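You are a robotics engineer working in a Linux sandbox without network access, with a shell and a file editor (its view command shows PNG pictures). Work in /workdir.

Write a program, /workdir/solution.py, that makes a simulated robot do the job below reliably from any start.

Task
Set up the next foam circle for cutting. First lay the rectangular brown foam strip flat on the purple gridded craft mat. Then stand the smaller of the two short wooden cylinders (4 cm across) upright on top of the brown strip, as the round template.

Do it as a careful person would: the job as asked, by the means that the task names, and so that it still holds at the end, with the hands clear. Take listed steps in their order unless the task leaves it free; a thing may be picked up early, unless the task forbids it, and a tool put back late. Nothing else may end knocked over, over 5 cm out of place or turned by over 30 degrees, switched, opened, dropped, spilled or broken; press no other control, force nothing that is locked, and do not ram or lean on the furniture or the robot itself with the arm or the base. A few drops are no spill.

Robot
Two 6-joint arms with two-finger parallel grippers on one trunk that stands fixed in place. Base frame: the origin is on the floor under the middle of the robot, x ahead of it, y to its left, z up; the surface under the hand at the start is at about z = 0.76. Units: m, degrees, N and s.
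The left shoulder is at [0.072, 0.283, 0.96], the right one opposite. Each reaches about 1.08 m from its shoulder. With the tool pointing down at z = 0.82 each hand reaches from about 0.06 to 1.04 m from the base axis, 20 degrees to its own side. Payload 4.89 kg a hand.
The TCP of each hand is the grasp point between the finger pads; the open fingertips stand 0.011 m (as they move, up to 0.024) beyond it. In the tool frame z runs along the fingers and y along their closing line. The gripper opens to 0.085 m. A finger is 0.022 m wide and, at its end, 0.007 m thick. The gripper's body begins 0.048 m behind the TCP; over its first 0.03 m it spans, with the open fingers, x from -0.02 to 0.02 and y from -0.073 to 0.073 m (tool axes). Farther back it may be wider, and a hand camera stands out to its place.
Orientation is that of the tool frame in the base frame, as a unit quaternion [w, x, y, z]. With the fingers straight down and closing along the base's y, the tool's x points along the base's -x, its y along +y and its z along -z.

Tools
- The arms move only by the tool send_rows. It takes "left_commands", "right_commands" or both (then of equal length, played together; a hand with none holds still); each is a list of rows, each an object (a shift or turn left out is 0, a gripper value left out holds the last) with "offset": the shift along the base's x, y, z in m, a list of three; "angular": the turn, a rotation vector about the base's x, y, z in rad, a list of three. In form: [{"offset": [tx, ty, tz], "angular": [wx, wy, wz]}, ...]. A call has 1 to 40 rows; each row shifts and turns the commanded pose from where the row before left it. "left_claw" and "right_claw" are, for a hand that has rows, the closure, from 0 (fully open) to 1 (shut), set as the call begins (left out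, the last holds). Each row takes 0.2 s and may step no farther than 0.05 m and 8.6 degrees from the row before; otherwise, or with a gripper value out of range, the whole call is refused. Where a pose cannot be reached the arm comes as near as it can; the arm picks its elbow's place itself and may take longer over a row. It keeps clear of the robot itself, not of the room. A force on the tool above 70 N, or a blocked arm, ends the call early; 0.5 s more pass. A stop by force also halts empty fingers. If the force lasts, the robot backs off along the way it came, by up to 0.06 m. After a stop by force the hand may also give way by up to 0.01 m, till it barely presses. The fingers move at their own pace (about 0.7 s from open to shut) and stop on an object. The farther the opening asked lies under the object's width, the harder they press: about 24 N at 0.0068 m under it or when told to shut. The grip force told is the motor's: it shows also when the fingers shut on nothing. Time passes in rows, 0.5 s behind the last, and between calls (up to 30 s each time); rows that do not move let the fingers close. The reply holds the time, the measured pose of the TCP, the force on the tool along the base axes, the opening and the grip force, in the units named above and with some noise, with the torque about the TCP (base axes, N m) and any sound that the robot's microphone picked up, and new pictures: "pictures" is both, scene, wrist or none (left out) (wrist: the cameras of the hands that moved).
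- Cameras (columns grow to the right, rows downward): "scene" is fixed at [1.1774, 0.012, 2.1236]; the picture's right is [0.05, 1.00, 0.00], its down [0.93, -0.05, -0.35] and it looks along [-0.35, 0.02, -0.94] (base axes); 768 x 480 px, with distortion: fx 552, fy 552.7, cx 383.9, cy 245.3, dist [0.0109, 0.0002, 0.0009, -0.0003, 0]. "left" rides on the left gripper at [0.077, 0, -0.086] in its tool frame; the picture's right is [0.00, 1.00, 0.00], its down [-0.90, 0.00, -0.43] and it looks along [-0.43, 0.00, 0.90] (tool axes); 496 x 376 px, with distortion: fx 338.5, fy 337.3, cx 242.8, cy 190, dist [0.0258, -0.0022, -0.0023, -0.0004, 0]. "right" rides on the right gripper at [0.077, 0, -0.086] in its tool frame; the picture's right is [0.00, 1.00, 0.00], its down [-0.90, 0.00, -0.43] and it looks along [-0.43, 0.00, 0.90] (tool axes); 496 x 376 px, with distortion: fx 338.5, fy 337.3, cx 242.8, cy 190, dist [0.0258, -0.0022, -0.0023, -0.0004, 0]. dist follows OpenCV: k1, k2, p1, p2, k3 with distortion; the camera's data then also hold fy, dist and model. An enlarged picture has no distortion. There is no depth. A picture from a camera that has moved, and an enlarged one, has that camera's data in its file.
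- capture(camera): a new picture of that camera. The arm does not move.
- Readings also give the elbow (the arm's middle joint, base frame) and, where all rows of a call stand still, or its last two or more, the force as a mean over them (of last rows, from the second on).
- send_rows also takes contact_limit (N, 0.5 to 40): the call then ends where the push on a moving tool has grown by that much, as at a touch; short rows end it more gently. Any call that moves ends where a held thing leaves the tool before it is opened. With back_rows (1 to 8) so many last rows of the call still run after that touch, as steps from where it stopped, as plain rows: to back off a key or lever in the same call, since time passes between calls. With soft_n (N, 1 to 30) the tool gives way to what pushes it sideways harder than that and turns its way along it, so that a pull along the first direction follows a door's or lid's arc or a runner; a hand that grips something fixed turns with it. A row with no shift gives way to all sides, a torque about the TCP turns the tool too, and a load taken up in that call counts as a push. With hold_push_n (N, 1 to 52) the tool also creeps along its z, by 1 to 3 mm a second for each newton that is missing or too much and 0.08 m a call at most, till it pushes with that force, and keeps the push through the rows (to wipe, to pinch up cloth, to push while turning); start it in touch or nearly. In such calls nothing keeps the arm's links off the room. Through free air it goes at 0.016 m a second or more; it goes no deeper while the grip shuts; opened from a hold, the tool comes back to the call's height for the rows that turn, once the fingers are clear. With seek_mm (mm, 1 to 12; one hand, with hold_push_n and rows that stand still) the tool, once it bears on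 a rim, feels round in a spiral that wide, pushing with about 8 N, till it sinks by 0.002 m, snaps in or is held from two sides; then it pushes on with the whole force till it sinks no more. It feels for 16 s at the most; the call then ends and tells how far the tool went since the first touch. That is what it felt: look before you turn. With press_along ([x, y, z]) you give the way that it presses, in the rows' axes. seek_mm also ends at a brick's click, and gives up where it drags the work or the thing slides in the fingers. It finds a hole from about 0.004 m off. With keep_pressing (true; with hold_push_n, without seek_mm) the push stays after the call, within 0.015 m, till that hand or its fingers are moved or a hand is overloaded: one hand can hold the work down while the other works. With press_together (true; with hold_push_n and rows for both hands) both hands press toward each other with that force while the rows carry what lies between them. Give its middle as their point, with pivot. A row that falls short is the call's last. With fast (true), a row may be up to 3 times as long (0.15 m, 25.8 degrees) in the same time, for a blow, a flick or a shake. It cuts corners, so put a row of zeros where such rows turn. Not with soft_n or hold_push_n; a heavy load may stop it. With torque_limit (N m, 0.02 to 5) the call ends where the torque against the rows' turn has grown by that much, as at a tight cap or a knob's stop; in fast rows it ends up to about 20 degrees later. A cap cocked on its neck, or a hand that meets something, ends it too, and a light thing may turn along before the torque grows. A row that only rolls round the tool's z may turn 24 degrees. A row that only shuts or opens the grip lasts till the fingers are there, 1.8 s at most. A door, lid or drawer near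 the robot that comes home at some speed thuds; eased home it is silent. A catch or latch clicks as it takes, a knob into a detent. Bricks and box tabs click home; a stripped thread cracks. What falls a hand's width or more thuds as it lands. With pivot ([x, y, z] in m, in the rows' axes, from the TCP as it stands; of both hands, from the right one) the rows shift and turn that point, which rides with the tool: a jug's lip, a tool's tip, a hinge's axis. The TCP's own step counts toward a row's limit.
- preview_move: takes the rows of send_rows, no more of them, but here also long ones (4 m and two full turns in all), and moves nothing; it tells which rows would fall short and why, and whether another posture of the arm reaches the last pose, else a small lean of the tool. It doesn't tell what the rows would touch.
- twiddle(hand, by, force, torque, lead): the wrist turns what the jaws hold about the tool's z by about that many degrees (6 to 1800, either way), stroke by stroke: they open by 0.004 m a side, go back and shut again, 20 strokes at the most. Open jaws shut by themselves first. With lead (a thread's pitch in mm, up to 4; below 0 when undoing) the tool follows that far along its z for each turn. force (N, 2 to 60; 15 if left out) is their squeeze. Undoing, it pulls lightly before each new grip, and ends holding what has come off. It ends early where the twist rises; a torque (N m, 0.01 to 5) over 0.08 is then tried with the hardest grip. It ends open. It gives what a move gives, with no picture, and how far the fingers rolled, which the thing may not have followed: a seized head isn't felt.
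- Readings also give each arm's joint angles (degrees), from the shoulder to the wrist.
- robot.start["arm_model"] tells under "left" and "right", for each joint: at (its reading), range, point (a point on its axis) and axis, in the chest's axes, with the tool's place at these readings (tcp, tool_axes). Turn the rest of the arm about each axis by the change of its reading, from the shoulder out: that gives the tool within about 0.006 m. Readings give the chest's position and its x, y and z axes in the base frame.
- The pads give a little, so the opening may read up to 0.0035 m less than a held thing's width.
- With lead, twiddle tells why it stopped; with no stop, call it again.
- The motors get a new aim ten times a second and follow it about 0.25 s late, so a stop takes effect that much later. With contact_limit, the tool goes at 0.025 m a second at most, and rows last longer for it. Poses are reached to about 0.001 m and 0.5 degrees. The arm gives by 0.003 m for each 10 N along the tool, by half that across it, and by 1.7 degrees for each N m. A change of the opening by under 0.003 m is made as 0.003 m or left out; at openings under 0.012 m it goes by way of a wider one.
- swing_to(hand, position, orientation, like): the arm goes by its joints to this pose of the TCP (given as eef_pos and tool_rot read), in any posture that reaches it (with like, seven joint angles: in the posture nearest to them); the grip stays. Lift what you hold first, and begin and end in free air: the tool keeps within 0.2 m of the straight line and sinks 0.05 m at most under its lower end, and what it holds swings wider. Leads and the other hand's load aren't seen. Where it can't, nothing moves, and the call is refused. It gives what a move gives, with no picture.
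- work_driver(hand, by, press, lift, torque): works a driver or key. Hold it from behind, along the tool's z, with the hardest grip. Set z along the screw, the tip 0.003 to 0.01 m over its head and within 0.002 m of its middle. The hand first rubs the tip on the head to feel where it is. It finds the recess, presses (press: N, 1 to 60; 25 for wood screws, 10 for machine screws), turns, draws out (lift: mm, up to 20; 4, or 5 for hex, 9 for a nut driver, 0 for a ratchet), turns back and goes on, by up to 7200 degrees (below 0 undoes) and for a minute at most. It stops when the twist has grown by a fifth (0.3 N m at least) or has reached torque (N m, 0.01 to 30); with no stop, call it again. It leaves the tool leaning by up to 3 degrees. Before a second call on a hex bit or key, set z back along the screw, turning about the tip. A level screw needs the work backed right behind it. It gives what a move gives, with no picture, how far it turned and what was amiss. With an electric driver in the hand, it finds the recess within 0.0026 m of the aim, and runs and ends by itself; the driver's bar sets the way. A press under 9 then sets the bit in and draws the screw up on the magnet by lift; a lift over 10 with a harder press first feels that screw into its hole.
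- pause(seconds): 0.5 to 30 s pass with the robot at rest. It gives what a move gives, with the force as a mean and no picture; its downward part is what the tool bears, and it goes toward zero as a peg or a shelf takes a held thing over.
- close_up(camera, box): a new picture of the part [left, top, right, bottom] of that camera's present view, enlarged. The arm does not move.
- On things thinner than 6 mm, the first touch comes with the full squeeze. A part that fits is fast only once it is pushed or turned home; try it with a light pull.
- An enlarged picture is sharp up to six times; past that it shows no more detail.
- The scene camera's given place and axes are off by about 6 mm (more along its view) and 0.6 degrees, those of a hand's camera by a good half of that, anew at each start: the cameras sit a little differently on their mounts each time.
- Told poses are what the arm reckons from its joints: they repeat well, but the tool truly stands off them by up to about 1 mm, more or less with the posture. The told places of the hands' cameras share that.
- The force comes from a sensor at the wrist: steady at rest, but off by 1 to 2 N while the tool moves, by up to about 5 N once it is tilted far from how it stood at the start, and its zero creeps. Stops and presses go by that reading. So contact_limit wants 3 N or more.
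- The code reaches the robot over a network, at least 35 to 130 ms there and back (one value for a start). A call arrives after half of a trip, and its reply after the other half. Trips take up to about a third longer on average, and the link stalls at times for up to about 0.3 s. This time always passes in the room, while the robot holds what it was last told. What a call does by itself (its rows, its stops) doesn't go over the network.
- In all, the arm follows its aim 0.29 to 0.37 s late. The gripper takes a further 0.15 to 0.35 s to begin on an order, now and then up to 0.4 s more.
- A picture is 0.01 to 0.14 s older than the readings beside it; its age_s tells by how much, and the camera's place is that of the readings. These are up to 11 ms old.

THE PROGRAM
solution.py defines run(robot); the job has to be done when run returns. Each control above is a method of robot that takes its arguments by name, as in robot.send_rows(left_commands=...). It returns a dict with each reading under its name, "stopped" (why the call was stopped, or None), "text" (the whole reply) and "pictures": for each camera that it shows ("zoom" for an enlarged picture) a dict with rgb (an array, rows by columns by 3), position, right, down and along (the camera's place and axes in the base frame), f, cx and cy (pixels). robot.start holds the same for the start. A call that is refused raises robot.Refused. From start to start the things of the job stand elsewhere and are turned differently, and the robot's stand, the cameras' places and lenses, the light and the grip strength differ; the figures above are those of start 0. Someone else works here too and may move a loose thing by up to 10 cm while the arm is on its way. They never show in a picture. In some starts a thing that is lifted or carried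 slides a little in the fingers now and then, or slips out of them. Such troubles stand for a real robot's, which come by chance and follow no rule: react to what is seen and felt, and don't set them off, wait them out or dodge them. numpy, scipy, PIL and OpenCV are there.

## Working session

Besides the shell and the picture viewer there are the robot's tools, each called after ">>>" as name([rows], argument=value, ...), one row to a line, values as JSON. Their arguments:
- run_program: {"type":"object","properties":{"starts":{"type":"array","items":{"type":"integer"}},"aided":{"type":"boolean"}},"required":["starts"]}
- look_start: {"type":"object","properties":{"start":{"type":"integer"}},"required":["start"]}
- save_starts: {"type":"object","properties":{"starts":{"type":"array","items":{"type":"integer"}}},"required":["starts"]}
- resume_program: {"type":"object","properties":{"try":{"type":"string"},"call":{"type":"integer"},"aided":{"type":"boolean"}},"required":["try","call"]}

Start 0 reads:
clock: 0.0
left_eef_pos: [0.7027, 0.3429, 0.979]
left_tool_rot: [0.0, 0.0, 1.0, 0.0]
left_wrist_force: [0.0, 0.0, 0.0]
left_moment: [0.0, 0.0, 0.0]
left_opening: 0.0852
left_grip_force: 0.1
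left_joint angles: [-5.2, 22.7, 0.0, 86.9, 109.6, 90.0, -5.1]
left_elbow: [0.224, 0.428, 1.3519]
right_eef_pos: [0.6698, -0.2485, 1.0593]
right_tool_rot: [0.0, 0.0, 1.0, 0.0]
right_wrist_force: [0.0, 0.0, 0.0]
right_moment: [0.0, 0.0, 0.0]
right_opening: 0.0852
right_grip_force: 0.1
right_joint angles: [3.5, 18.1, 0.0, 81.1, 99.2, 90.0, 3.5]
right_elbow: [0.1909, -0.405, 1.3638]
chest position: [-0.0, 0.0001, 0.9599]
chest axes: [[1.0, -0.0002, 0.0], [0.0002, 1.0, 0.0], [0.0, 0.0, 1.0]]
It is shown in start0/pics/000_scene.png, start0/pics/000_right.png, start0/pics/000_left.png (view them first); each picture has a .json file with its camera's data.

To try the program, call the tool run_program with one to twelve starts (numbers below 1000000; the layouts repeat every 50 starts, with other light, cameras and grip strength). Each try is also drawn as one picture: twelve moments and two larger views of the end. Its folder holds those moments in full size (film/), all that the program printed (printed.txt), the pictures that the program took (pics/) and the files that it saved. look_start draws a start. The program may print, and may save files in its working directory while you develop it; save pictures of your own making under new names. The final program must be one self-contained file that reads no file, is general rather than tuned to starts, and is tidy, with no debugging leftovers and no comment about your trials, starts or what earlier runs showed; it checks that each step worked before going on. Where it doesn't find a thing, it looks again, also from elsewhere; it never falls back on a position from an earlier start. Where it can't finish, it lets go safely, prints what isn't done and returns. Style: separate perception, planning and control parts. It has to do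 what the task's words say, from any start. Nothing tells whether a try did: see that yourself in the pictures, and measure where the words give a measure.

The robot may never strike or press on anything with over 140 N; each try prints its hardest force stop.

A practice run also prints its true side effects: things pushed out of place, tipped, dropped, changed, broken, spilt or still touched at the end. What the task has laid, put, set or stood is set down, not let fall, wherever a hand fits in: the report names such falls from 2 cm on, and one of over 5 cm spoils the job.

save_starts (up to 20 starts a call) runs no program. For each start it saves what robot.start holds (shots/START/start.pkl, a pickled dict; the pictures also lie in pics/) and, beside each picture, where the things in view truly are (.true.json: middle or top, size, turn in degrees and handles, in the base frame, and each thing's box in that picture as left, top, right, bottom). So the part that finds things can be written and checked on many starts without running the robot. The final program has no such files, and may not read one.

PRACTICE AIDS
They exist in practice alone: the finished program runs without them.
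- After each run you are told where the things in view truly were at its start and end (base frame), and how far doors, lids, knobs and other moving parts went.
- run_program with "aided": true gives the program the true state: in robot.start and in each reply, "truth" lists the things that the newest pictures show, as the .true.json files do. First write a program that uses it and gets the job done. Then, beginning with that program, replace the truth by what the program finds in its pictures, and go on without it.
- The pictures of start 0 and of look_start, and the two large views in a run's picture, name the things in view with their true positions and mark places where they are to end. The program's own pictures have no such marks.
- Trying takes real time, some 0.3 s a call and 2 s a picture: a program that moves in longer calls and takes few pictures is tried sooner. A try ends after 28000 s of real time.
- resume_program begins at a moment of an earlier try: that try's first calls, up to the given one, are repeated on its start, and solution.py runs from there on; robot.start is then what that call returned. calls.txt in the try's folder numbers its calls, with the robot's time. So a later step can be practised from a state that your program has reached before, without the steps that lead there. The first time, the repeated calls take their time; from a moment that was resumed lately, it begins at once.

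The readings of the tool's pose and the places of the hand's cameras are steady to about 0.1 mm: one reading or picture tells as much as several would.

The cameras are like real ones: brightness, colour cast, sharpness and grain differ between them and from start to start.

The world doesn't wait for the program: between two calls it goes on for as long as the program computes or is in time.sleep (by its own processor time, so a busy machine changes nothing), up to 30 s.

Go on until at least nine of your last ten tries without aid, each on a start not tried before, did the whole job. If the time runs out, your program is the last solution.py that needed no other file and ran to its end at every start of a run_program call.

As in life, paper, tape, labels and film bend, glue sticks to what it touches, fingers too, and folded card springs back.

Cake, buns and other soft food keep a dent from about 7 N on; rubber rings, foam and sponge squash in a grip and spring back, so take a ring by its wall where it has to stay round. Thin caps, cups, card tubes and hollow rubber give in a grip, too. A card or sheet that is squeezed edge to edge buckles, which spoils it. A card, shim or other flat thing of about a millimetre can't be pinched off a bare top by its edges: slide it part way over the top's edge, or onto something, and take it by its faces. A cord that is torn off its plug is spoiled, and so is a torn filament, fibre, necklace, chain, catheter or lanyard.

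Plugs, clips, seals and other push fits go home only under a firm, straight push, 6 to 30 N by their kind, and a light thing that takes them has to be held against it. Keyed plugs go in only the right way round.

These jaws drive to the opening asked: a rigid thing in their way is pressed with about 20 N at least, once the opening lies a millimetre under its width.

```bash
cd /workdir; ls -laR . | head -50; cat start0/pics/*.json
```

```text
.:
total 16
drwxr-xr-x  4 agent agent 4096 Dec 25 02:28 .
drwxr-xr-x 22 root  root  4096 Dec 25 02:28 ..
drwxr-xr-x  2 agent agent 4096 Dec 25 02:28 pics
drwxr-xr-x  3 agent agent 4096 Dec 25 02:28 start0

./pics:
total 8
drwxr-xr-x 2 agent agent 4096 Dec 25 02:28 .
drwxr-xr-x 4 agent agent 4096 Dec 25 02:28 ..

./start0:
total 12
drwxr-xr-x 3 agent agent 4096 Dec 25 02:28 .
drwxr-xr-x 4 agent agent 4096 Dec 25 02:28 ..
drwxr-xr-x 2 agent agent 4096 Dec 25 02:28 pics

./start0/pics:
total 1052
drwxr-xr-x 2 agent agent   4096 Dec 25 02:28 .
drwxr-xr-x 3 agent agent   4096 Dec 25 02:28 ..
-rw-r--r-- 1 agent agent    277 Jan  1  1970 000_left.json
-rw-r--r-- 1 agent agent 232204 Jan  1  1970 000_left.png
-rw-r--r-- 1 agent agent    278 Jan  1  1970 000_right.json
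-rw-r--r-- 1 agent agent 248437 Jan  1  1970 000_right.png
-rw-r--r-- 1 agent agent    274 Jan  1  1970 000_scene.json
-rw-r--r-- 1 agent agent 573050 Jan  1  1970 000_scene.png
{"position": [0.6263, 0.3434, 1.0652], "right": [-0.0003, 1.0, -0.0005], "down": [0.9023, 0.0005, 0.4311], "along": [0.4311, -0.0004, -0.9023], "f": 338.5, "cx": 242.8, "cy": 190.0, "fy": 337.3, "dist": [0.0258, -0.0022, -0.0023, -0.0004, 0], "model": "radial", "age_s": 0.027}{"position": [0.5931, -0.2488, 1.1453], "right": [0.0005, 1.0, -0.0001], "down": [0.9024, -0.0003, 0.4308], "along": [0.4308, -0.0003, -0.9024], "f": 338.5, "cx": 242.8, "cy": 190.0, "fy": 337.3, "dist": [0.0258, -0.0022, -0.0023, -0.0004, 0], "model": "radial", "age_s": 0.039}{"position": [1.1774, 0.012, 2.1236], "right": [0.0527, 0.9986, 0.0], "down": [0.9348, -0.0493, -0.3519], "along": [-0.3514, 0.0185, -0.9361], "f": 552.0, "cx": 383.9, "cy": 245.3, "fy": 552.7, "dist": [0.0109, 0.0002, 0.0009, -0.0003, 0], "model": "radial", "age_s": 0.035}
```

View /workdir/start0/pics/000_scene.png

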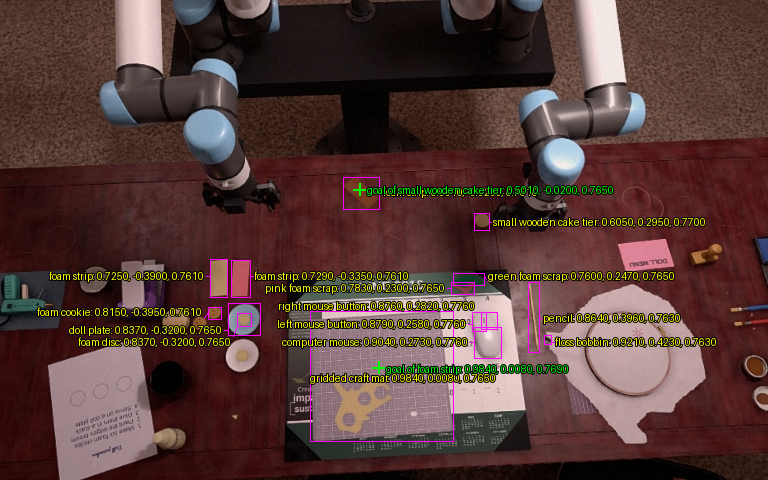

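View /workdir/start0/pics/000_right.png

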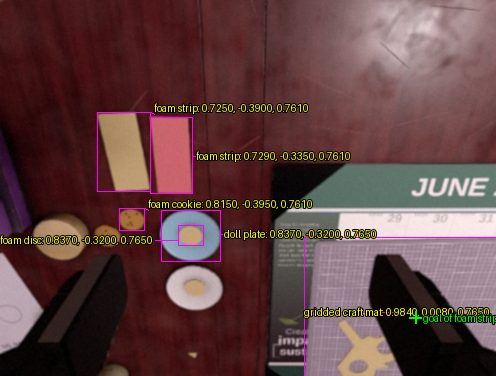

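View /workdir/start0/pics/000_left.png

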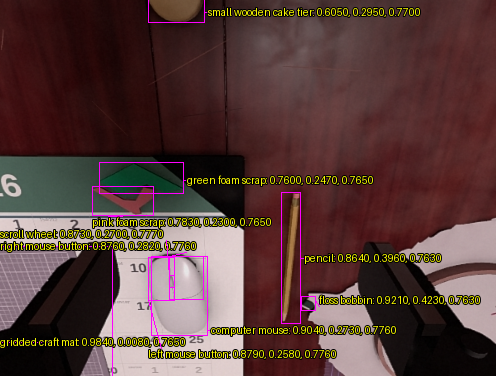

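>>> save_starts(starts=[0,1,2,3,4,5,6,7,8,9,10,11,12,13,14,15,16,17,18,19])

```text
shots/0: start.pkl, pics/000_scene.true.json, pics/000_right.true.json, pics/000_left.true.json
shots/1: start.pkl, pics/000_scene.true.json, pics/000_right.true.json, pics/000_left.true.json
shots/2: start.pkl, pics/000_scene.true.json, pics/000_right.true.json, pics/000_left.true.json
shots/3: start.pkl, pics/000_scene.true.json, pics/000_right.true.json, pics/000_left.true.json
shots/4: start.pkl, pics/000_scene.true.json, pics/000_right.true.json, pics/000_left.true.json
shots/5: start.pkl, pics/000_scene.true.json, pics/000_right.true.json, pics/000_left.true.json
shots/6: start.pkl, pics/000_scene.true.json, pics/000_right.true.json, pics/000_left.true.json
shots/7: start.pkl, pics/000_scene.true.json, pics/000_right.true.json, pics/000_left.true.json
shots/8: start.pkl, pics/000_scene.true.json, pics/000_right.true.json, pics/000_left.true.json
shots/9: start.pkl, pics/000_scene.true.json, pics/000_right.true.json, pics/000_left.true.json
shots/10: start.pkl, pics/000_scene.true.json, pics/000_right.true.json, pics/000_left.true.json
shots/11: start.pkl, pics/000_scene.true.json, pics/000_right.true.json, pics/000_left.true.json
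shots/12: start.pkl, pics/000_scene.true.json, pics/000_right.true.json, pics/000_left.true.json
shots/13: start.pkl, pics/000_scene.true.json, pics/000_right.true.json, pics/000_left.true.json
shots/14: start.pkl, pics/000_scene.true.json, pics/000_right.true.json, pics/000_left.true.json
shots/15: start.pkl, pics/000_scene.true.json, pics/000_right.true.json, pics/000_left.true.json
shots/16: start.pkl, pics/000_scene.true.json, pics/000_right.true.json, pics/000_left.true.json
shots/17: start.pkl, pics/000_scene.true.json, pics/000_right.true.json, pics/000_left.true.json
shots/18: start.pkl, pics/000_scene.true.json, pics/000_right.true.json, pics/000_left.true.json
shots/19: start.pkl, pics/000_scene.true.json, pics/000_right.true.json, pics/000_left.true.json
```

```bash
cd /workdir; ls -R shots | head -40; cat shots/0/pics/*scene*.true.json; nproc; free -g; python3 -c "import cv2, scipy, numpy; print(cv2.__version__, scipy.__version__, numpy.__version__)"; pip list 2>/dev/null
```

```text
shots:
0
1
10
11
12
13
14
15
16
17
18
19
2
3
4
5
6
7
8
9

shots/0:
pics
start.pkl

shots/0/pics:
000_left.json
000_left.png
000_left.true.json
000_right.json
000_right.png
000_right.true.json
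000_scene.json
000_scene.png
000_scene.true.json

shots/1:
pics
start.pkl
{"time_s": 0.0, "things": [{"name": "foam strip", "centre": [0.501, -0.02, 0.761], "size": [0.042, 0.095, 0.002], "yaw": -49.0, "tilt": 0, "foot_top_z": [0.76, 0.762], "box": [343, 177, 379, 209]}, {"name": "gridded craft mat", "centre": [0.984, 0.008, 0.765], "size": [0.322, 0.283, 0.002], "yaw": -89.0, "tilt": 0, "foot_top_z": [0.764, 0.766], "box": [310, 311, 453, 441]}, {"name": "small wooden cake tier", "centre": [0.605, 0.295, 0.77], "size": [0.04, 0.04, 0.02], "yaw": 64.0, "tilt": 0, "foot_top_z": [0.76, 0.78], "box": [474, 213, 489, 230]}, {"name": "green foam scrap", "centre": [0.76, 0.247, 0.765], "size": [0.081, 0.031, 0.002], "yaw": -90.0, "tilt": 0, "foot_top_z": [0.764, 0.766], "box": [453, 273, 484, 285]}, {"name": "pink foam scrap", "centre": [0.783, 0.23, 0.765], "size": [0.058, 0.031, 0.002], "yaw": -90.0, "tilt": 0, "foot_top_z": [0.764, 0.766], "box": [451, 282, 474, 294]}, {"name": "pencil", "centre": [0.864, 0.396, 0.763], "size": [0.177, 0.008, 0.007], "yaw": -1.0, "tilt": 0, "foot_top_z": [0.76, 0.767], "box": [528, 282, 539, 352]}, {"name": "right mouse button", "centre": [0.876, 0.282, 0.776], "moves": "turns", "axis": [0.12, -0.99, 0.0], "pivot": [0.893, 0.272, 0.776], "now": -0.0, "shut_open": [0.0, 1.0], "box": [481, 312, 497, 329]}, {"name": "scroll wheel", "centre": [0.873, 0.27, 0.777], "moves": "turns", "axis": [0.12, -0.99, 0.0], "pivot": [0.873, 0.27, 0.777], "now": 0.0, "shut_open": [0.0, 360.0]}, {"name": "left mouse button", "centre": [0.879, 0.258, 0.776], "moves": "turns", "axis": [0.12, -0.99, 0.0], "pivot": [0.893, 0.272, 0.776], "now": -0.0, "shut_open": [0.0, 1.0], "box": [472, 312, 486, 331]}, {"name": "computer mouse", "centre": [0.904, 0.273, 0.776], "size":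 [0.058, 0.111, 0.024], "yaw": -83.0, "tilt": 0, "foot_top_z": [0.764, 0.788], "box": [474, 327, 501, 358]}, {"name": "foam strip", "centre": [0.729, -0.335, 0.761], "size": [0.042, 0.095, 0.002], "yaw": -91.0, "tilt": 0, "foot_top_z": [0.76, 0.762], "box": [231, 260, 250, 297]}, {"name": "floss bobbin", "centre": [0.921, 0.423, 0.763], "size": [0.016, 0.014, 0.006], "yaw": -30.0, "tilt": 0, "foot_top_z": [0.76, 0.766], "box": [544, 335, 551, 344]}, {"name": "foam strip", "centre": [0.725, -0.39, 0.761], "size": [0.042, 0.095, 0.002], "yaw": -87.0, "tilt": 0, "foot_top_z": [0.76, 0.762], "box": [210, 259, 227, 297]}, {"name": "foam disc", "centre": [0.837, -0.32, 0.765], "size": [0.03, 0.03, 0.002], "yaw": -90.0, "tilt": 0, "foot_top_z": [0.764, 0.766], "box": [237, 313, 251, 326]}, {"name": "doll plate", "centre": [0.837, -0.32, 0.765], "size": [0.078, 0.076, 0.01], "yaw": -90.0, "tilt": 0, "foot_top_z": [0.76, 0.77], "box": [228, 303, 260, 335]}, {"name": "foam cookie", "centre": [0.815, -0.395, 0.761], "size": [0.032, 0.032, 0.002], "yaw": -90.0, "tilt": 0, "foot_top_z": [0.76, 0.762], "box": [208, 307, 221, 319]}]}2
               total        used        free      shared  buff/cache   available
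Mem:               3           0           3           0           0           3
Swap:              0           0           0
4.12.0 1.16.1 2.3.5
```

>>> save_starts(starts=[20,21,22,23,24,25,26,27,28,29,30,31,32,33,34,35,36,37,38,39])

```text
shots/20: start.pkl, pics/000_scene.true.json, pics/000_right.true.json, pics/000_left.true.json
shots/21: start.pkl, pics/000_scene.true.json, pics/000_right.true.json, pics/000_left.true.json
shots/22: start.pkl, pics/000_scene.true.json, pics/000_right.true.json, pics/000_left.true.json
shots/23: start.pkl, pics/000_scene.true.json, pics/000_right.true.json, pics/000_left.true.json
shots/24: start.pkl, pics/000_scene.true.json, pics/000_right.true.json, pics/000_left.true.json
shots/25: start.pkl, pics/000_scene.true.json, pics/000_right.true.json, pics/000_left.true.json
shots/26: start.pkl, pics/000_scene.true.json, pics/000_right.true.json, pics/000_left.true.json
shots/27: start.pkl, pics/000_scene.true.json, pics/000_right.true.json, pics/000_left.true.json
shots/28: start.pkl, pics/000_scene.true.json, pics/000_right.true.json, pics/000_left.true.json
shots/29: start.pkl, pics/000_scene.true.json, pics/000_right.true.json, pics/000_left.true.json
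shots/30: start.pkl, pics/000_scene.true.json, pics/000_right.true.json, pics/000_left.true.json
shots/31: start.pkl, pics/000_scene.true.json, pics/000_right.true.json, pics/000_left.true.json
shots/32: start.pkl, pics/000_scene.true.json, pics/000_right.true.json, pics/000_left.true.json
shots/33: start.pkl, pics/000_scene.true.json, pics/000_right.true.json, pics/000_left.true.json
shots/34: start.pkl, pics/000_scene.true.json, pics/000_right.true.json, pics/000_left.true.json
shots/35: start.pkl, pics/000_scene.true.json, pics/000_right.true.json, pics/000_left.true.json
shots/36: start.pkl, pics/000_scene.true.json, pics/000_right.true.json, pics/000_left.true.json
shots/37: start.pkl, pics/000_scene.true.json, pics/000_right.true.json, pics/000_left.true.json
shots/38: start.pkl, pics/000_scene.true.json, pics/000_right.true.json, pics/000_left.true.json
shots/39: start.pkl, pics/000_scene.true.json, pics/000_right.true.json, pics/000_left.true.json
```

```bash
cd /workdir; cat > mont.py <<'E'
import sys, cv2, numpy as np
def mont(files, out, cols, scale=1.0):
    ims=[cv2.imread(f) for f in files]
    ims=[cv2.resize(i,None,fx=scale,fy=scale,interpolation=cv2.INTER_AREA if scale<1 else cv2.INTER_CUBIC) for i in ims]
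    h=max(i.shape[0] for i in ims); w=max(i.shape[1] for i in ims)
    rows=(len(ims)+cols-1)//cols
    M=np.zeros((rows*h,cols*w,3),np.uint8)
    for k,i in enumerate(ims):
        r,c=divmod(k,cols); M[r*h:r*h+i.shape[0],c*w:c*w+i.shape[1]]=i
    cv2.imwrite(out,M)
if __name__=='__main__':
    mont(sys.argv[4:],sys.argv[1],int(sys.argv[2]),float(sys.argv[3]))
E
python3 mont.py m1.png 2 1 shots/{0,1,2,3,4,5}/pics/000_scene.png
python3 - <<'E'
import json,pickle
s=pickle.load(open('shots/0/start.pkl','rb'))
print(s.keys()); print(s['text'][:3000]); print(s['arm_model']); print({k:(v if k!='rgb' else v.shape) for k,v in s['pictures']['scene'].items()})
for i in range(20):
    t=json.load(open(f'shots/{i}/pics/000_scene.true.json'))['things']
    print(i,[(x['name'],x['centre'],x.get('size'),x.get('yaw')) for x in t[:4]])
E
```

```text
dict_keys(['stopped', 'text', 'clock', 'left_eef_pos', 'left_tool_rot', 'left_wrist_force', 'left_moment', 'left_opening', 'left_grip_force', 'left_joint angles', 'left_elbow', 'right_eef_pos', 'right_tool_rot', 'right_wrist_force', 'right_moment', 'right_opening', 'right_grip_force', 'right_joint angles', 'right_elbow', 'chest position', 'chest axes', 'pictures', 'arm_model'])
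clock: 0.0
left_eef_pos: [0.7027, 0.3429, 0.979]
left_tool_rot: [0.0, 0.0, 1.0, 0.0]
left_wrist_force: [0.0, 0.0, 0.0]
left_moment: [0.0, 0.0, 0.0]
left_opening: 0.0852
left_grip_force: 0.1
left_joint angles: [-5.2, 22.7, 0.0, 86.9, 109.6, 90.0, -5.1]
left_elbow: [0.224, 0.428, 1.3519]
right_eef_pos: [0.6698, -0.2485, 1.0593]
right_tool_rot: [0.0, 0.0, 1.0, 0.0]
right_wrist_force: [0.0, 0.0, 0.0]
right_moment: [0.0, 0.0, 0.0]
right_opening: 0.0852
right_grip_force: 0.1
right_joint angles: [3.5, 18.1, 0.0, 81.1, 99.2, 90.0, 3.5]
right_elbow: [0.1909, -0.405, 1.3638]
chest position: [-0.0, 0.0001, 0.9599]
chest axes: [[1.0, -0.0002, 0.0], [0.0002, 1.0, 0.0], [0.0, 0.0, 1.0]]
{'left': {'at': [-5.16, 22.66, 0.0, 86.91, 109.6, 89.96, -5.14], 'range': [[-170.0, 170.0], [-95.0, 112.0], [0.0, 0.0], [2.0, 164.0], [-66.0, 273.0], [-170.0, 170.0], [-175.0, 175.0]], 'point': [[0.06, 0.42, 0.0], [0.0724, 0.2826, 0.0], [0.0724, 0.2826, 0.0], [0.2237, 0.4277, 0.3922], [0.5916, 0.4609, 0.2609], [0.603, 0.3345, 0.2609], [0.7027, 0.3434, 0.1609]], 'axis': [[0.0, 0.0, -1.0], [-0.0899, 0.996, 0.0], [0.0, 0.0, 0.0], [-0.0899, 0.996, 0.0], [0.0899, -0.996, 0.0], [0.996, 0.0899, 0.0005], [-0.0006, 0.0006, 1.0]], 'slides': [False, False, False, False, False, False, False], 'tcp': [0.7027, 0.3433, 0.0189], 'tool_axes': [[-1.0, -0.0004, -0.0006], [-0.0004, 1.0, -0.0006], [0.0006, -0.0006, -1.0]]}, 'right': {'at': [3.5, 18.13, 0.0, 81.07, 99.21, 90.01, 3.5], 'range': [[-170.0, 170.0], [-95.0, 112.0], [0.0, 0.0], [2.0, 164.0], [-66.0, 273.0], [-170.0, 170.0], [-175.0, 175.0]], 'point': [[0.06, -0.42, 0.0], [0.0516, -0.2823, 0.0], [0.0516, -0.2823, 0.0], [0.1916, -0.4049, 0.4039], [0.5778, -0.3813, 0.3412], [0.5701, -0.2546, 0.3412], [0.6699, -0.2485, 0.2412]], 'axis': [[0.0, 0.0, 1.0], [-0.061, 0.9981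, 0.0], [0.0, 0.0, 0.0], [-0.061, 0.9981, 0.0], [0.061, -0.9981, 0.0], [-0.9981, -0.061, -0.0001], [0.0001, -0.0001, -1.0]], 'slides': [False, False, False, False, False, False, False], 'tcp': [0.6699, -0.2485, 0.0992], 'tool_axes': [[-1.0, 0.0, -0.0001], [0.0, 1.0, -0.0001], [0.0001, -0.0001, -1.0]]}}
{'position': array([1.1774, 0.012 , 2.1236]), 'right': array([0.0527, 0.9986, 0.    ]), 'down': array([ 0.9348, -0.0493, -0.3519]), 'along': array([-0.3514,  0.0185, -0.9361]), 'f': 552.0, 'cx': 383.9, 'cy': 245.3, 'fy': 552.7, 'dist': array([ 0.0109,  0.0002,  0.0009, -0.0003,  0.    ]), 'model': 'radial', 'age_s': 0.035, 'rgb': (480, 768, 3)}
0 [('foam strip', [0.501, -0.02, 0.761], [0.042, 0.095, 0.002], -49.0), ('gridded craft mat', [0.984, 0.008, 0.765], [0.322, 0.283, 0.002], -89.0), ('small wooden cake tier', [0.605, 0.295, 0.77], [0.04, 0.04, 0.02], 64.0), ('green foam scrap', [0.76, 0.247, 0.765], [0.081, 0.031, 0.002], -90.0)]
1 [('foam strip', [0.6, 0.012, 0.761], [0.042, 0.095, 0.002], 58.0), ('gridded craft mat', [0.983, -0.042, 0.765], [0.322, 0.283, 0.002], -89.0), ('small wooden cake tier', [0.579, -0.14, 0.77], [0.04, 0.04, 0.02], 99.0), ('foam strip', [0.729, -0.385, 0.761], [0.042, 0.095, 0.002], -91.0)]
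2 [('foam strip', [0.573, -0.296, 0.761], [0.042, 0.095, 0.002], -137.0), ('gridded craft mat', [1.033, -0.042, 0.765], [0.322, 0.283, 0.002], -89.0), ('small wooden cake tier', [0.641, -0.124, 0.77], [0.04, 0.04, 0.02], -27.0), ('foam strip', [0.779, -0.385, 0.761], [0.042, 0.095, 0.002], -91.0)]
3 [('foam strip', [0.526, -0.221, 0.761], [0.042, 0.095, 0.002], 171.0), ('gridded craft mat', [0.983, -0.041, 0.765], [0.322, 0.283, 0.002], -89.0), ('small wooden cake tier', [0.652, -0.092, 0.77], [0.04, 0.04, 0.02], -47.0), ('foam strip', [0.729, -0.385, 0.761], [0.042, 0.095, 0.002], -91.0)]
4 [('foam strip', [0.599, 0.024, 0.761], [0.042, 0.095, 0.002], 112.0), ('gridded craft mat', [0.934, 0.008, 0.765], [0.322, 0.283, 0.002], -89.0), ('small wooden cake tier', [0.456, -0.068, 0.77], [0.04, 0.04, 0.02], 159.0), ('foam strip', [0.679, -0.335, 0.761], [0.042, 0.095, 0.002], -91.0)]
5 [('foam strip', [0.605, -0.131, 0.761], [0.042, 0.095, 0.002], -53.0), ('gridded craft mat', [1.033, -0.042, 0.765], [0.322, 0.283, 0.002], -89.0), ('small wooden cake tier', [0.685, 0.316, 0.77], [0.04, 0.04, 0.02], 81.0), ('foam strip', [0.779, -0.385, 0.761], [0.042, 0.095, 0.002], -91.0)]
6 [('foam strip', [0.561, -0.004, 0.761], [0.042, 0.095, 0.002], 179.0), ('gridded craft mat', [0.983, -0.042, 0.765], [0.322, 0.283, 0.002], -89.0), ('small wooden cake tier', [0.646, 0.224, 0.77], [0.04, 0.04, 0.02], -100.0), ('green foam scrap', [0.76, 0.197, 0.765], [0.081, 0.031, 0.002], -90.0)]
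7 [('foam strip', [0.668, -0.208, 0.761], [0.042, 0.095, 0.002], -56.0), ('gridded craft mat', [1.033, -0.041, 0.765], [0.322, 0.283, 0.002], -89.0), ('small wooden cake tier', [0.469, -0.035, 0.77], [0.04, 0.04, 0.02], 123.0), ('foam strip', [0.775, -0.44, 0.761], [0.042, 0.095, 0.002], -87.0)]
8 [('foam strip', [0.663, -0.006, 0.761], [0.042, 0.095, 0.002], -172.0), ('gridded craft mat', [1.034, 0.008, 0.765], [0.322, 0.283, 0.002], -89.0), ('small wooden cake tier', [0.538, 0.272, 0.77], [0.04, 0.04, 0.02], 19.0), ('foam strip', [0.779, -0.335, 0.761], [0.042, 0.095, 0.002], -91.0)]
9 [('foam strip', [0.535, -0.285, 0.761], [0.042, 0.095, 0.002], -178.0), ('gridded craft mat', [0.933, -0.042, 0.765], [0.322, 0.283, 0.002], -89.0), ('small wooden cake tier', [0.589, 0.22, 0.77], [0.04, 0.04, 0.02], -144.0), ('foam strip', [0.679, -0.385, 0.761], [0.042, 0.095, 0.002], -91.0)]
10 [('foam strip', [0.561, -0.062, 0.761], [0.042, 0.095, 0.002], -147.0), ('gridded craft mat', [0.934, 0.008, 0.765], [0.322, 0.283, 0.002], -89.0), ('small wooden cake tier', [0.391, 0.292, 0.77], [0.04, 0.04, 0.02], -119.0), ('green foam scrap', [0.71, 0.247, 0.765], [0.081, 0.031, 0.002], -90.0)]
11 [('foam strip', [0.55, -0.326, 0.761], [0.042, 0.095, 0.002], -56.0), ('gridded craft mat', [1.033, -0.042, 0.765], [0.322, 0.283, 0.002], -89.0), ('small wooden cake tier', [0.7, -0.066, 0.77], [0.04, 0.04, 0.02], -16.0), ('green foam scrap', [0.81, 0.197, 0.765], [0.081, 0.031, 0.002], -90.0)]
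12 [('foam strip', [0.465, -0.218, 0.761], [0.042, 0.095, 0.002], -58.0), ('gridded craft mat', [0.983, -0.041, 0.765], [0.322, 0.283, 0.002], -89.0), ('small wooden cake tier', [0.572, 0.019, 0.77], [0.04, 0.04, 0.02], 157.0), ('punch lever', [0.767, -0.615, 0.847], None, None)]
13 [('foam strip', [0.576, -0.113, 0.761], [0.042, 0.095, 0.002], 59.0), ('gridded craft mat', [0.983, -0.042, 0.765], [0.322, 0.283, 0.002], -89.0), ('small wooden cake tier', [0.42, -0.092, 0.77], [0.04, 0.04, 0.02], -20.0), ('foam strip', [0.729, -0.385, 0.761], [0.042, 0.095, 0.002], -91.0)]
14 [('foam strip', [0.432, -0.087, 0.761], [0.042, 0.095, 0.002], -65.0), ('gridded craft mat', [0.983, -0.041, 0.765], [0.322, 0.283, 0.002], -89.0), ('small wooden cake tier', [0.561, -0.07, 0.77], [0.04, 0.04, 0.02], 111.0), ('green foam scrap', [0.76, 0.197, 0.765], [0.081, 0.031, 0.002], -90.0)]
15 [('foam strip', [0.588, -0.029, 0.761], [0.042, 0.095, 0.002], 129.0), ('gridded craft mat', [0.933, -0.091, 0.765], [0.322, 0.283, 0.002], -89.0), ('small wooden cake tier', [0.571, 0.084, 0.77], [0.04, 0.04, 0.02], -117.0), ('green foam scrap', [0.71, 0.147, 0.765], [0.081, 0.031, 0.002], -90.0)]
16 [('foam strip', [0.6, 0.109, 0.761], [0.042, 0.095, 0.002], -131.0), ('gridded craft mat', [0.983, -0.042, 0.765], [0.322, 0.283, 0.002], -89.0), ('small wooden cake tier', [0.486, 0.226, 0.77], [0.04, 0.04, 0.02], 80.0), ('foam strip', [0.729, -0.385, 0.761], [0.042, 0.095, 0.002], -91.0)]
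17 [('foam strip', [0.583, -0.198, 0.761], [0.042, 0.095, 0.002], 53.0), ('gridded craft mat', [0.983, -0.041, 0.765], [0.322, 0.283, 0.002], -89.0), ('small wooden cake tier', [0.627, 0.086, 0.77], [0.04, 0.04, 0.02], 126.0), ('foam strip', [0.729, -0.385, 0.761], [0.042, 0.095, 0.002], -91.0)]
18 [('foam strip', [0.422, 0.061, 0.761], [0.042, 0.095, 0.002], -157.0), ('gridded craft mat', [0.984, 0.008, 0.765], [0.322, 0.283, 0.002], -89.0), ('small wooden cake tier', [0.408, 0.304, 0.77], [0.04, 0.04, 0.02], -100.0), ('foam strip', [0.729, -0.335, 0.761], [0.042, 0.095, 0.002], -91.0)]
19 [('foam strip', [0.441, -0.267, 0.761], [0.042, 0.095, 0.002], -27.0), ('gridded craft mat', [0.983, 0.009, 0.765], [0.322, 0.283, 0.002], -89.0), ('small wooden cake tier', [0.529, 0.038, 0.77], [0.04, 0.04, 0.02], -75.0), ('foam strip', [0.729, -0.335, 0.761], [0.042, 0.095, 0.002], -91.0)]
```

View /workdir/m1.png

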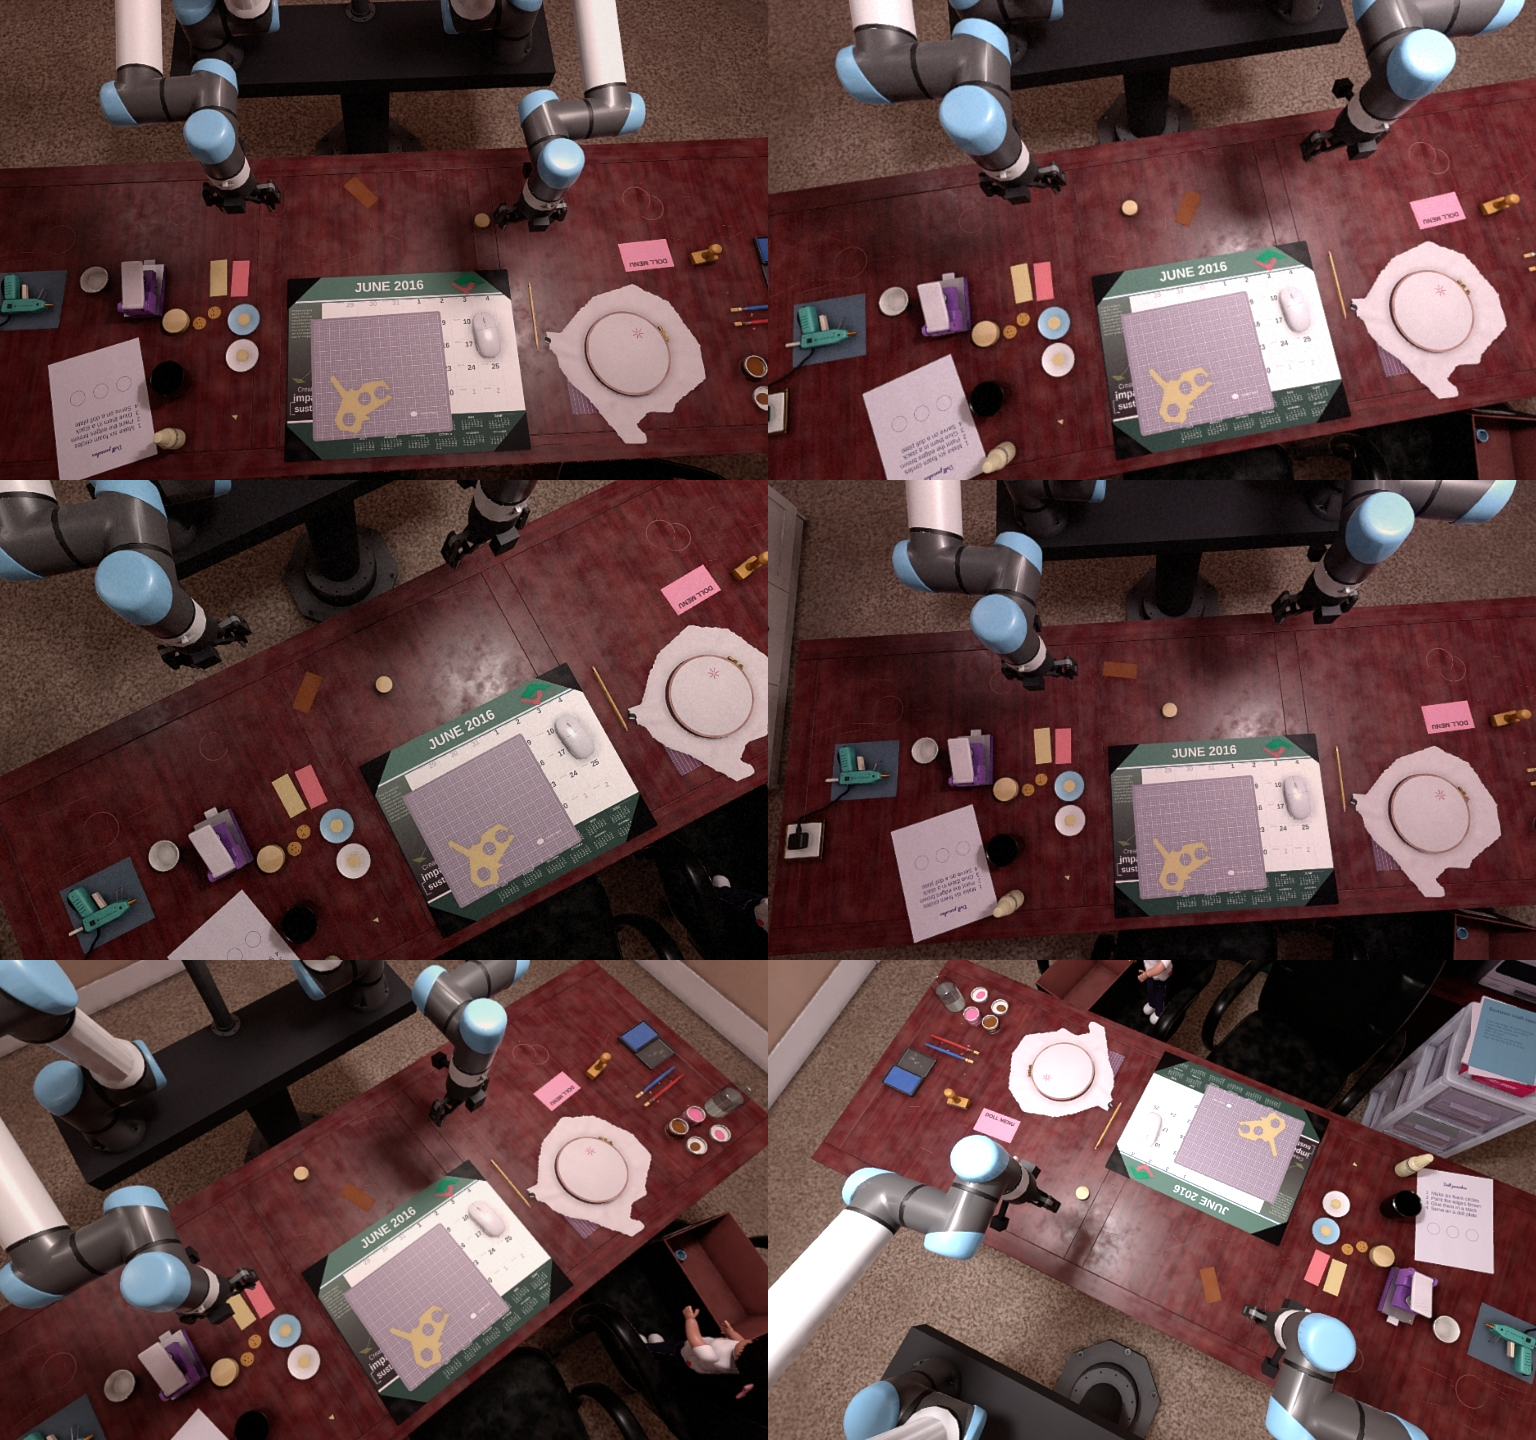

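```bash
cd /workdir; cat > rect.py <<'E'
import pickle, numpy as np, cv2, json
def proj(p,P):
    d=P-p['position']; z=d@p['along']; x=d@p['right']/z; y=d@p['down']/z
    k=p.get('dist')
    if k is not None:
        r2=x*x+y*y; g=1+k[0]*r2+k[1]*r2*r2+k[4]*r2**3
        x,y=x*g+2*k[2]*x*y+k[3]*(r2+2*x*x), y*g+k[2]*(r2+2*y*y)+2*k[3]*x*y
    return np.stack([p['f']*x+p['cx'],p.get('fy',p['f'])*y+p['cy']],-1)
def rect(p,z=0.76,res=0.002,x0=0.25,x1=1.25,y0=-0.7,y1=0.7):
    X,Y=np.meshgrid(np.arange(x0,x1,res),np.arange(y0,y1,res),indexing='ij')
    uv=proj(p,np.stack([X,Y,np.full_like(X,z)],-1)).astype(np.float32)
    return cv2.remap(p['rgb'],uv[...,0],uv[...,1],cv2.INTER_CUBIC)
if __name__=='__main__':
    for g in range(4):
        ims=[]
        for i in range(g*10,g*10+10):
            s=pickle.load(open(f'shots/{i}/start.pkl','rb'))
            im=rect(s['pictures']['scene'],res=0.0028)[...,::-1].copy()
            cv2.putText(im,str(i),(5,20),0,0.7,(0,255,0),2)
            ims.append(im)
        ims+= [ims[0]*0]*2
        cv2.imwrite(f'r{g}.png',np.vstack([np.hstack(ims[k*3:k*3+3]) for k in range(4)]))
E
python3 rect.py
python3 - <<'E'
import json,pickle,numpy as np
np.set_printoptions(precision=3,suppress=True)
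for i in range(40):
    s=pickle.load(open(f'shots/{i}/start.pkl','rb'))
    t=json.load(open(f'shots/{i}/pics/000_scene.true.json'))['things']
    p=s['pictures']['scene']
    print(i,[(x['name'][:6],x['centre'],x.get('yaw')) for x in t[:3]], p['position'],p['f'],p['rgb'].shape[:2],np.array(s['left_eef_pos']),np.array(s['right_eef_pos']))
    if i<12: print('     ',s['left_tool_rot'],s['right_tool_rot'],s['chest position'],s['pictures']['left']['f'])
E
```

```text
0 [('foam s', [0.501, -0.02, 0.761], -49.0), ('gridde', [0.984, 0.008, 0.765], -89.0), ('small ', [0.605, 0.295, 0.77], 64.0)] [1.177 0.012 2.124] 552.0 (480, 768) [0.703 0.343 0.979] [ 0.67  -0.248  1.059]
      [0.0, 0.0, 1.0, 0.0] [0.0, 0.0, 1.0, 0.0] [-0.0, 0.0001, 0.9599] 338.5
1 [('foam s', [0.6, 0.012, 0.761], 58.0), ('gridde', [0.983, -0.042, 0.765], -89.0), ('small ', [0.579, -0.14, 0.77], 99.0)] [ 0.899 -0.145  1.802] 407.5 (480, 768) [0.613 0.273 1.033] [ 0.595 -0.325  1.028]
      [0.0, 0.001, 1.0, 0.0] [0.0, 0.0, 1.0, 0.0] [-0.0001, -0.0002, 0.9601] 338.5
2 [('foam s', [0.573, -0.296, 0.761], -137.0), ('gridde', [1.033, -0.042, 0.765], -89.0), ('small ', [0.641, -0.124, 0.77], -27.0)] [ 0.825 -0.228  1.812] 440.3 (480, 768) [0.55  0.107 1.057] [ 0.495 -0.39   1.02 ]
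      [0.0, 0.0, 1.0, 0.0] [0.001, 0.0, 1.0, -0.002] [-0.0002, -0.0001, 0.96] 338.5
3 [('foam s', [0.526, -0.221, 0.761], 171.0), ('gridde', [0.983, -0.041, 0.765], -89.0), ('small ', [0.652, -0.092, 0.77], -47.0)] [ 0.866 -0.154  1.811] 387.4 (480, 768) [0.532 0.179 1.05 ] [ 0.603 -0.366  0.976]
      [0.0, 0.0, 1.0, -0.001] [-0.001, -0.001, 1.0, 0.001] [-0.0001, -0.0001, 0.96] 338.5
4 [('foam s', [0.599, 0.024, 0.761], 112.0), ('gridde', [0.934, 0.008, 0.765], -89.0), ('small ', [0.456, -0.068, 0.77], 159.0)] [ 0.922 -0.127  1.794] 393.6 (480, 768) [0.624 0.296 0.981] [ 0.697 -0.339  0.977]
      [0.001, 0.001, 1.0, 0.0] [0.0, 0.0, 1.0, 0.0] [0.0002, -0.0, 0.9601] 338.5
5 [('foam s', [0.605, -0.131, 0.761], -53.0), ('gridde', [1.033, -0.042, 0.765], -89.0), ('small ', [0.685, 0.316, 0.77], 81.0)] [0.536 0.015 1.839] 370.8 (480, 768) [0.596 0.344 1.003] [ 0.574 -0.254  0.974]
      [0.0, 0.0, 1.0, 0.0] [-0.001, 0.0, 1.0, 0.0] [-0.0, -0.0001, 0.9599] 338.5
6 [('foam s', [0.561, -0.004, 0.761], 179.0), ('gridde', [0.983, -0.042, 0.765], -89.0), ('small ', [0.646, 0.224, 0.77], -100.0)] [0.934 0.012 1.836] 420.8 (480, 768) [0.56  0.278 1.036] [ 0.531 -0.18   1.028]
      [0.001, -0.001, 1.0, 0.0] [0.0, 0.0, 1.0, 0.0] [-0.0, 0.0002, 0.96] 338.5
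7 [('foam s', [0.668, -0.208, 0.761], -56.0), ('gridde', [1.033, -0.041, 0.765], -89.0), ('small ', [0.469, -0.035, 0.77], 123.0)] [0.562 0.11  1.829] 647.7 (480, 768) [0.544 0.136 0.987] [ 0.633 -0.435  1.063]
      [0.0, 0.0, 1.0, 0.001] [0.0, 0.0, 1.0, 0.0] [-0.0001, -0.0, 0.96] 338.5
8 [('foam s', [0.663, -0.006, 0.761], -172.0), ('gridde', [1.034, 0.008, 0.765], -89.0), ('small ', [0.538, 0.272, 0.77], 19.0)] [0.589 0.164 1.849] 470.8 (480, 768) [0.661 0.329 1.012] [ 0.69  -0.261  1.036]
      [0.001, 0.0, 1.0, 0.0] [-0.001, 0.002, 1.0, 0.0] [-0.0001, -0.0, 0.96] 338.5
9 [('foam s', [0.535, -0.285, 0.761], -178.0), ('gridde', [0.933, -0.042, 0.765], -89.0), ('small ', [0.589, 0.22, 0.77], -144.0)] [ 0.326 -0.071  1.768] 436.9 (480, 768) [0.615 0.293 1.026] [ 0.69  -0.323  0.973]
      [-0.001, 0.0, 1.0, -0.001] [0.0, 0.0, 1.0, 0.0] [0.0, -0.0, 0.96] 338.5
10 [('foam s', [0.561, -0.062, 0.761], -147.0), ('gridde', [0.934, 0.008, 0.765], -89.0), ('small ', [0.391, 0.292, 0.77], -119.0)] [ 0.902 -0.101  1.843] 360.5 (480, 768) [0.536 0.38  0.975] [ 0.658 -0.254  1.056]
      [0.0, 0.0, 1.0, 0.0] [0.0, 0.0, 1.0, 0.0] [-0.0001, 0.0001, 0.9602] 338.5
11 [('foam s', [0.55, -0.326, 0.761], -56.0), ('gridde', [1.033, -0.042, 0.765], -89.0), ('small ', [0.7, -0.066, 0.77], -16.0)] [ 0.422 -0.062  1.789] 440.7 (480, 768) [0.697 0.184 0.993] [ 0.583 -0.352  1.043]
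      [0.0, 0.001, 1.0, 0.0] [-0.001, -0.001, 1.0, 0.0] [-0.0001, 0.0002, 0.96] 338.5
12 [('foam s', [0.465, -0.218, 0.761], -58.0), ('gridde', [0.983, -0.041, 0.765], -89.0), ('small ', [0.572, 0.019, 0.77], 157.0)] [ 0.474 -0.257  1.819] 497.8 (480, 768) [0.547 0.123 0.984] [ 0.637 -0.432  1.066]
13 [('foam s', [0.576, -0.113, 0.761], 59.0), ('gridde', [0.983, -0.042, 0.765], -89.0), ('small ', [0.42, -0.092, 0.77], -20.0)] [0.943 0.015 1.826] 452.7 (480, 768) [0.539 0.153 1.011] [ 0.525 -0.335  0.972]
14 [('foam s', [0.432, -0.087, 0.761], -65.0), ('gridde', [0.983, -0.041, 0.765], -89.0), ('small ', [0.561, -0.07, 0.77], 111.0)] [ 0.944 -0.147  1.823] 376.9 (480, 768) [0.612 0.138 0.982] [ 0.545 -0.362  1.044]
15 [('foam s', [0.588, -0.029, 0.761], 129.0), ('gridde', [0.933, -0.091, 0.765], -89.0), ('small ', [0.571, 0.084, 0.77], -117.0)] [0.838 0.135 1.801] 647.7 (480, 768) [0.599 0.189 1.06 ] [ 0.526 -0.194  1.064]
16 [('foam s', [0.6, 0.109, 0.761], -131.0), ('gridde', [0.983, -0.042, 0.765], -89.0), ('small ', [0.486, 0.226, 0.77], 80.0)] [1.018 0.13  1.871] 444.1 (480, 768) [0.598 0.421 0.959] [ 0.658 -0.203  0.974]
17 [('foam s', [0.583, -0.198, 0.761], 53.0), ('gridde', [0.983, -0.041, 0.765], -89.0), ('small ', [0.627, 0.086, 0.77], 126.0)] [0.951 0.125 1.768] 549.5 (480, 768) [0.679 0.279 1.002] [ 0.647 -0.391  0.991]
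18 [('foam s', [0.422, 0.061, 0.761], -157.0), ('gridde', [0.984, 0.008, 0.765], -89.0), ('small ', [0.408, 0.304, 0.77], -100.0)] [0.533 0.216 1.921] 633.1 (480, 768) [0.661 0.406 1.008] [ 0.687 -0.192  0.982]
19 [('foam s', [0.441, -0.267, 0.761], -27.0), ('gridde', [0.983, 0.009, 0.765], -89.0), ('small ', [0.529, 0.038, 0.77], -75.0)] [ 0.916 -0.057  1.831] 382.2 (480, 768) [0.54  0.151 0.988] [ 0.551 -0.325  1.017]
20 [('foam s', [0.42, 0.182, 0.761], -178.0), ('gridde', [0.984, 0.008, 0.765], -89.0), ('small ', [0.476, 0.155, 0.77], -128.0)] [ 0.961 -0.024  1.848] 371.0 (480, 768) [0.539 0.348 1.046] [ 0.674 -0.229  0.967]
21 [('foam s', [0.419, -0.112, 0.761], -103.0), ('gridde', [0.983, -0.041, 0.765], -89.0), ('small ', [0.605, -0.145, 0.77], -126.0)] [0.902 0.021 1.842] 488.3 (480, 768) [0.71  0.205 0.967] [ 0.488 -0.36   0.991]
22 [('foam s', [0.475, -0.166, 0.761], 49.0), ('gridde', [0.983, -0.042, 0.765], -89.0), ('small ', [0.556, 0.033, 0.77], -118.0)] [ 0.952 -0.056  1.808] 394.4 (480, 768) [0.544 0.135 1.06 ] [ 0.692 -0.335  0.988]
23 [('foam s', [0.598, -0.168, 0.761], 100.0), ('gridde', [0.933, -0.041, 0.765], -89.0), ('small ', [0.508, -0.086, 0.77], -136.0)] [ 0.96  -0.195  1.76 ] 406.6 (480, 768) [0.537 0.16  0.984] [ 0.507 -0.328  0.961]
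24 [('foam s', [0.635, -0.169, 0.761], 79.0), ('gridde', [0.983, -0.042, 0.765], -89.0), ('small ', [0.504, 0.128, 0.77], -21.0)] [ 0.936 -0.111  1.816] 379.9 (480, 768) [0.532 0.174 1.043] [ 0.573 -0.276  0.999]
25 [('foam s', [0.512, -0.32, 0.761], -44.0), ('gridde', [0.933, -0.092, 0.765], -89.0), ('small ', [0.488, 0.016, 0.77], 105.0)] [ 0.701 -0.321  1.824] 494.7 (480, 768) [0.55  0.109 0.97 ] [ 0.69  -0.396  1.036]
26 [('foam s', [0.444, 0.065, 0.761], -40.0), ('gridde', [0.983, -0.042, 0.765], -89.0), ('small ', [0.634, 0.241, 0.77], 162.0)] [0.679 0.151 1.924] 589.0 (480, 768) [0.561 0.353 0.97 ] [ 0.551 -0.098  1.003]
27 [('foam s', [0.379, -0.323, 0.761], -47.0), ('gridde', [0.933, -0.092, 0.765], -89.0), ('small ', [0.434, 0.193, 0.77], 122.0)] [ 0.628 -0.174  2.24 ] 647.7 (480, 768) [0.64  0.236 1.026] [ 0.667 -0.354  1.016]
28 [('foam s', [0.466, -0.067, 0.761], -135.0), ('gridde', [0.933, -0.042, 0.765], -89.0), ('small ', [0.44, 0.07, 0.77], -51.0)] [ 0.513 -0.336  1.805] 623.1 (480, 768) [0.691 0.241 1.022] [ 0.601 -0.289  0.959]
29 [('foam s', [0.591, -0.247, 0.761], -101.0), ('gridde', [0.983, -0.042, 0.765], -89.0), ('small ', [0.435, 0.246, 0.77], -89.0)] [ 0.958 -0.12   1.854] 359.5 (480, 768) [0.565 0.275 1.033] [ 0.589 -0.256  1.015]
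30 [('foam s', [0.506, -0.305, 0.761], -166.0), ('gridde', [0.983, -0.041, 0.765], -89.0), ('small ', [0.615, -0.1, 0.77], -21.0)] [ 1.017 -0.211  1.766] 410.1 (480, 768) [0.556 0.069 1.056] [ 0.651 -0.365  0.962]
31 [('foam s', [0.6, -0.27, 0.761], -74.0), ('gridde', [0.983, -0.041, 0.765], -89.0), ('small ', [0.549, -0.018, 0.77], -49.0)] [ 0.956 -0.087  1.785] 408.0 (480, 768) [0.626 0.093 0.993] [ 0.55  -0.291  1.021]
32 [('foam s', [0.543, 0.062, 0.761], -162.0), ('gridde', [0.983, -0.042, 0.765], -89.0), ('small ', [0.422, 0.135, 0.77], 174.0)] [1.038 0.112 1.855] 432.9 (480, 768) [0.568 0.337 1.008] [ 0.53  -0.182  1.006]
33 [('foam s', [0.505, -0.322, 0.761], -8.0), ('gridde', [0.983, -0.042, 0.765], -89.0), ('small ', [0.485, 0.079, 0.77], -68.0)] [ 0.998 -0.151  2.182] 527.4 (480, 768) [0.537 0.161 0.996] [ 0.608 -0.374  1.049]
34 [('foam s', [0.419, -0.039, 0.761], -109.0), ('gridde', [0.983, -0.091, 0.765], -89.0), ('small ', [0.561, -0.112, 0.77], -38.0)] [ 0.821 -0.079  1.861] 358.7 (480, 768) [0.545 0.132 1.019] [ 0.586 -0.41   0.956]
35 [('foam s', [0.579, -0.218, 0.761], -140.0), ('gridde', [0.983, -0.092, 0.765], -89.0), ('small ', [0.556, 0.192, 0.77], 12.0)] [ 0.552 -0.046  1.842] 437.8 (480, 768) [0.515 0.221 1.036] [ 0.566 -0.314  1.011]
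36 [('foam s', [0.445, -0.163, 0.761], 120.0), ('gridde', [0.984, 0.008, 0.765], -89.0), ('small ', [0.548, 0.018, 0.77], 66.0)] [ 0.738 -0.061  1.853] 383.1 (480, 768) [0.539 0.151 1.037] [ 0.668 -0.371  1.028]
37 [('foam s', [0.572, -0.232, 0.761], -105.0), ('gridde', [1.033, -0.042, 0.765], -89.0), ('small ', [0.47, 0.194, 0.77], 115.0)] [ 0.978 -0.004  1.871] 378.7 (480, 768) [0.605 0.291 0.995] [ 0.514 -0.224  1.001]
38 [('foam s', [0.475, 0.082, 0.761], 44.0), ('gridde', [0.983, -0.042, 0.765], -89.0), ('small ', [0.582, 0.29, 0.77], -76.0)] [ 0.794 -0.04   1.901] 388.6 (480, 768) [0.64  0.351 0.974] [ 0.549 -0.11   0.994]
39 [('foam s', [0.54, -0.329, 0.761], 62.0), ('gridde', [1.033, -0.041, 0.765], -89.0), ('small ', [0.67, 0.024, 0.77], -92.0)] [ 0.941 -0.153  1.822] 385.0 (480, 768) [0.546 0.126 1.031] [ 0.484 -0.343  1.005]
```

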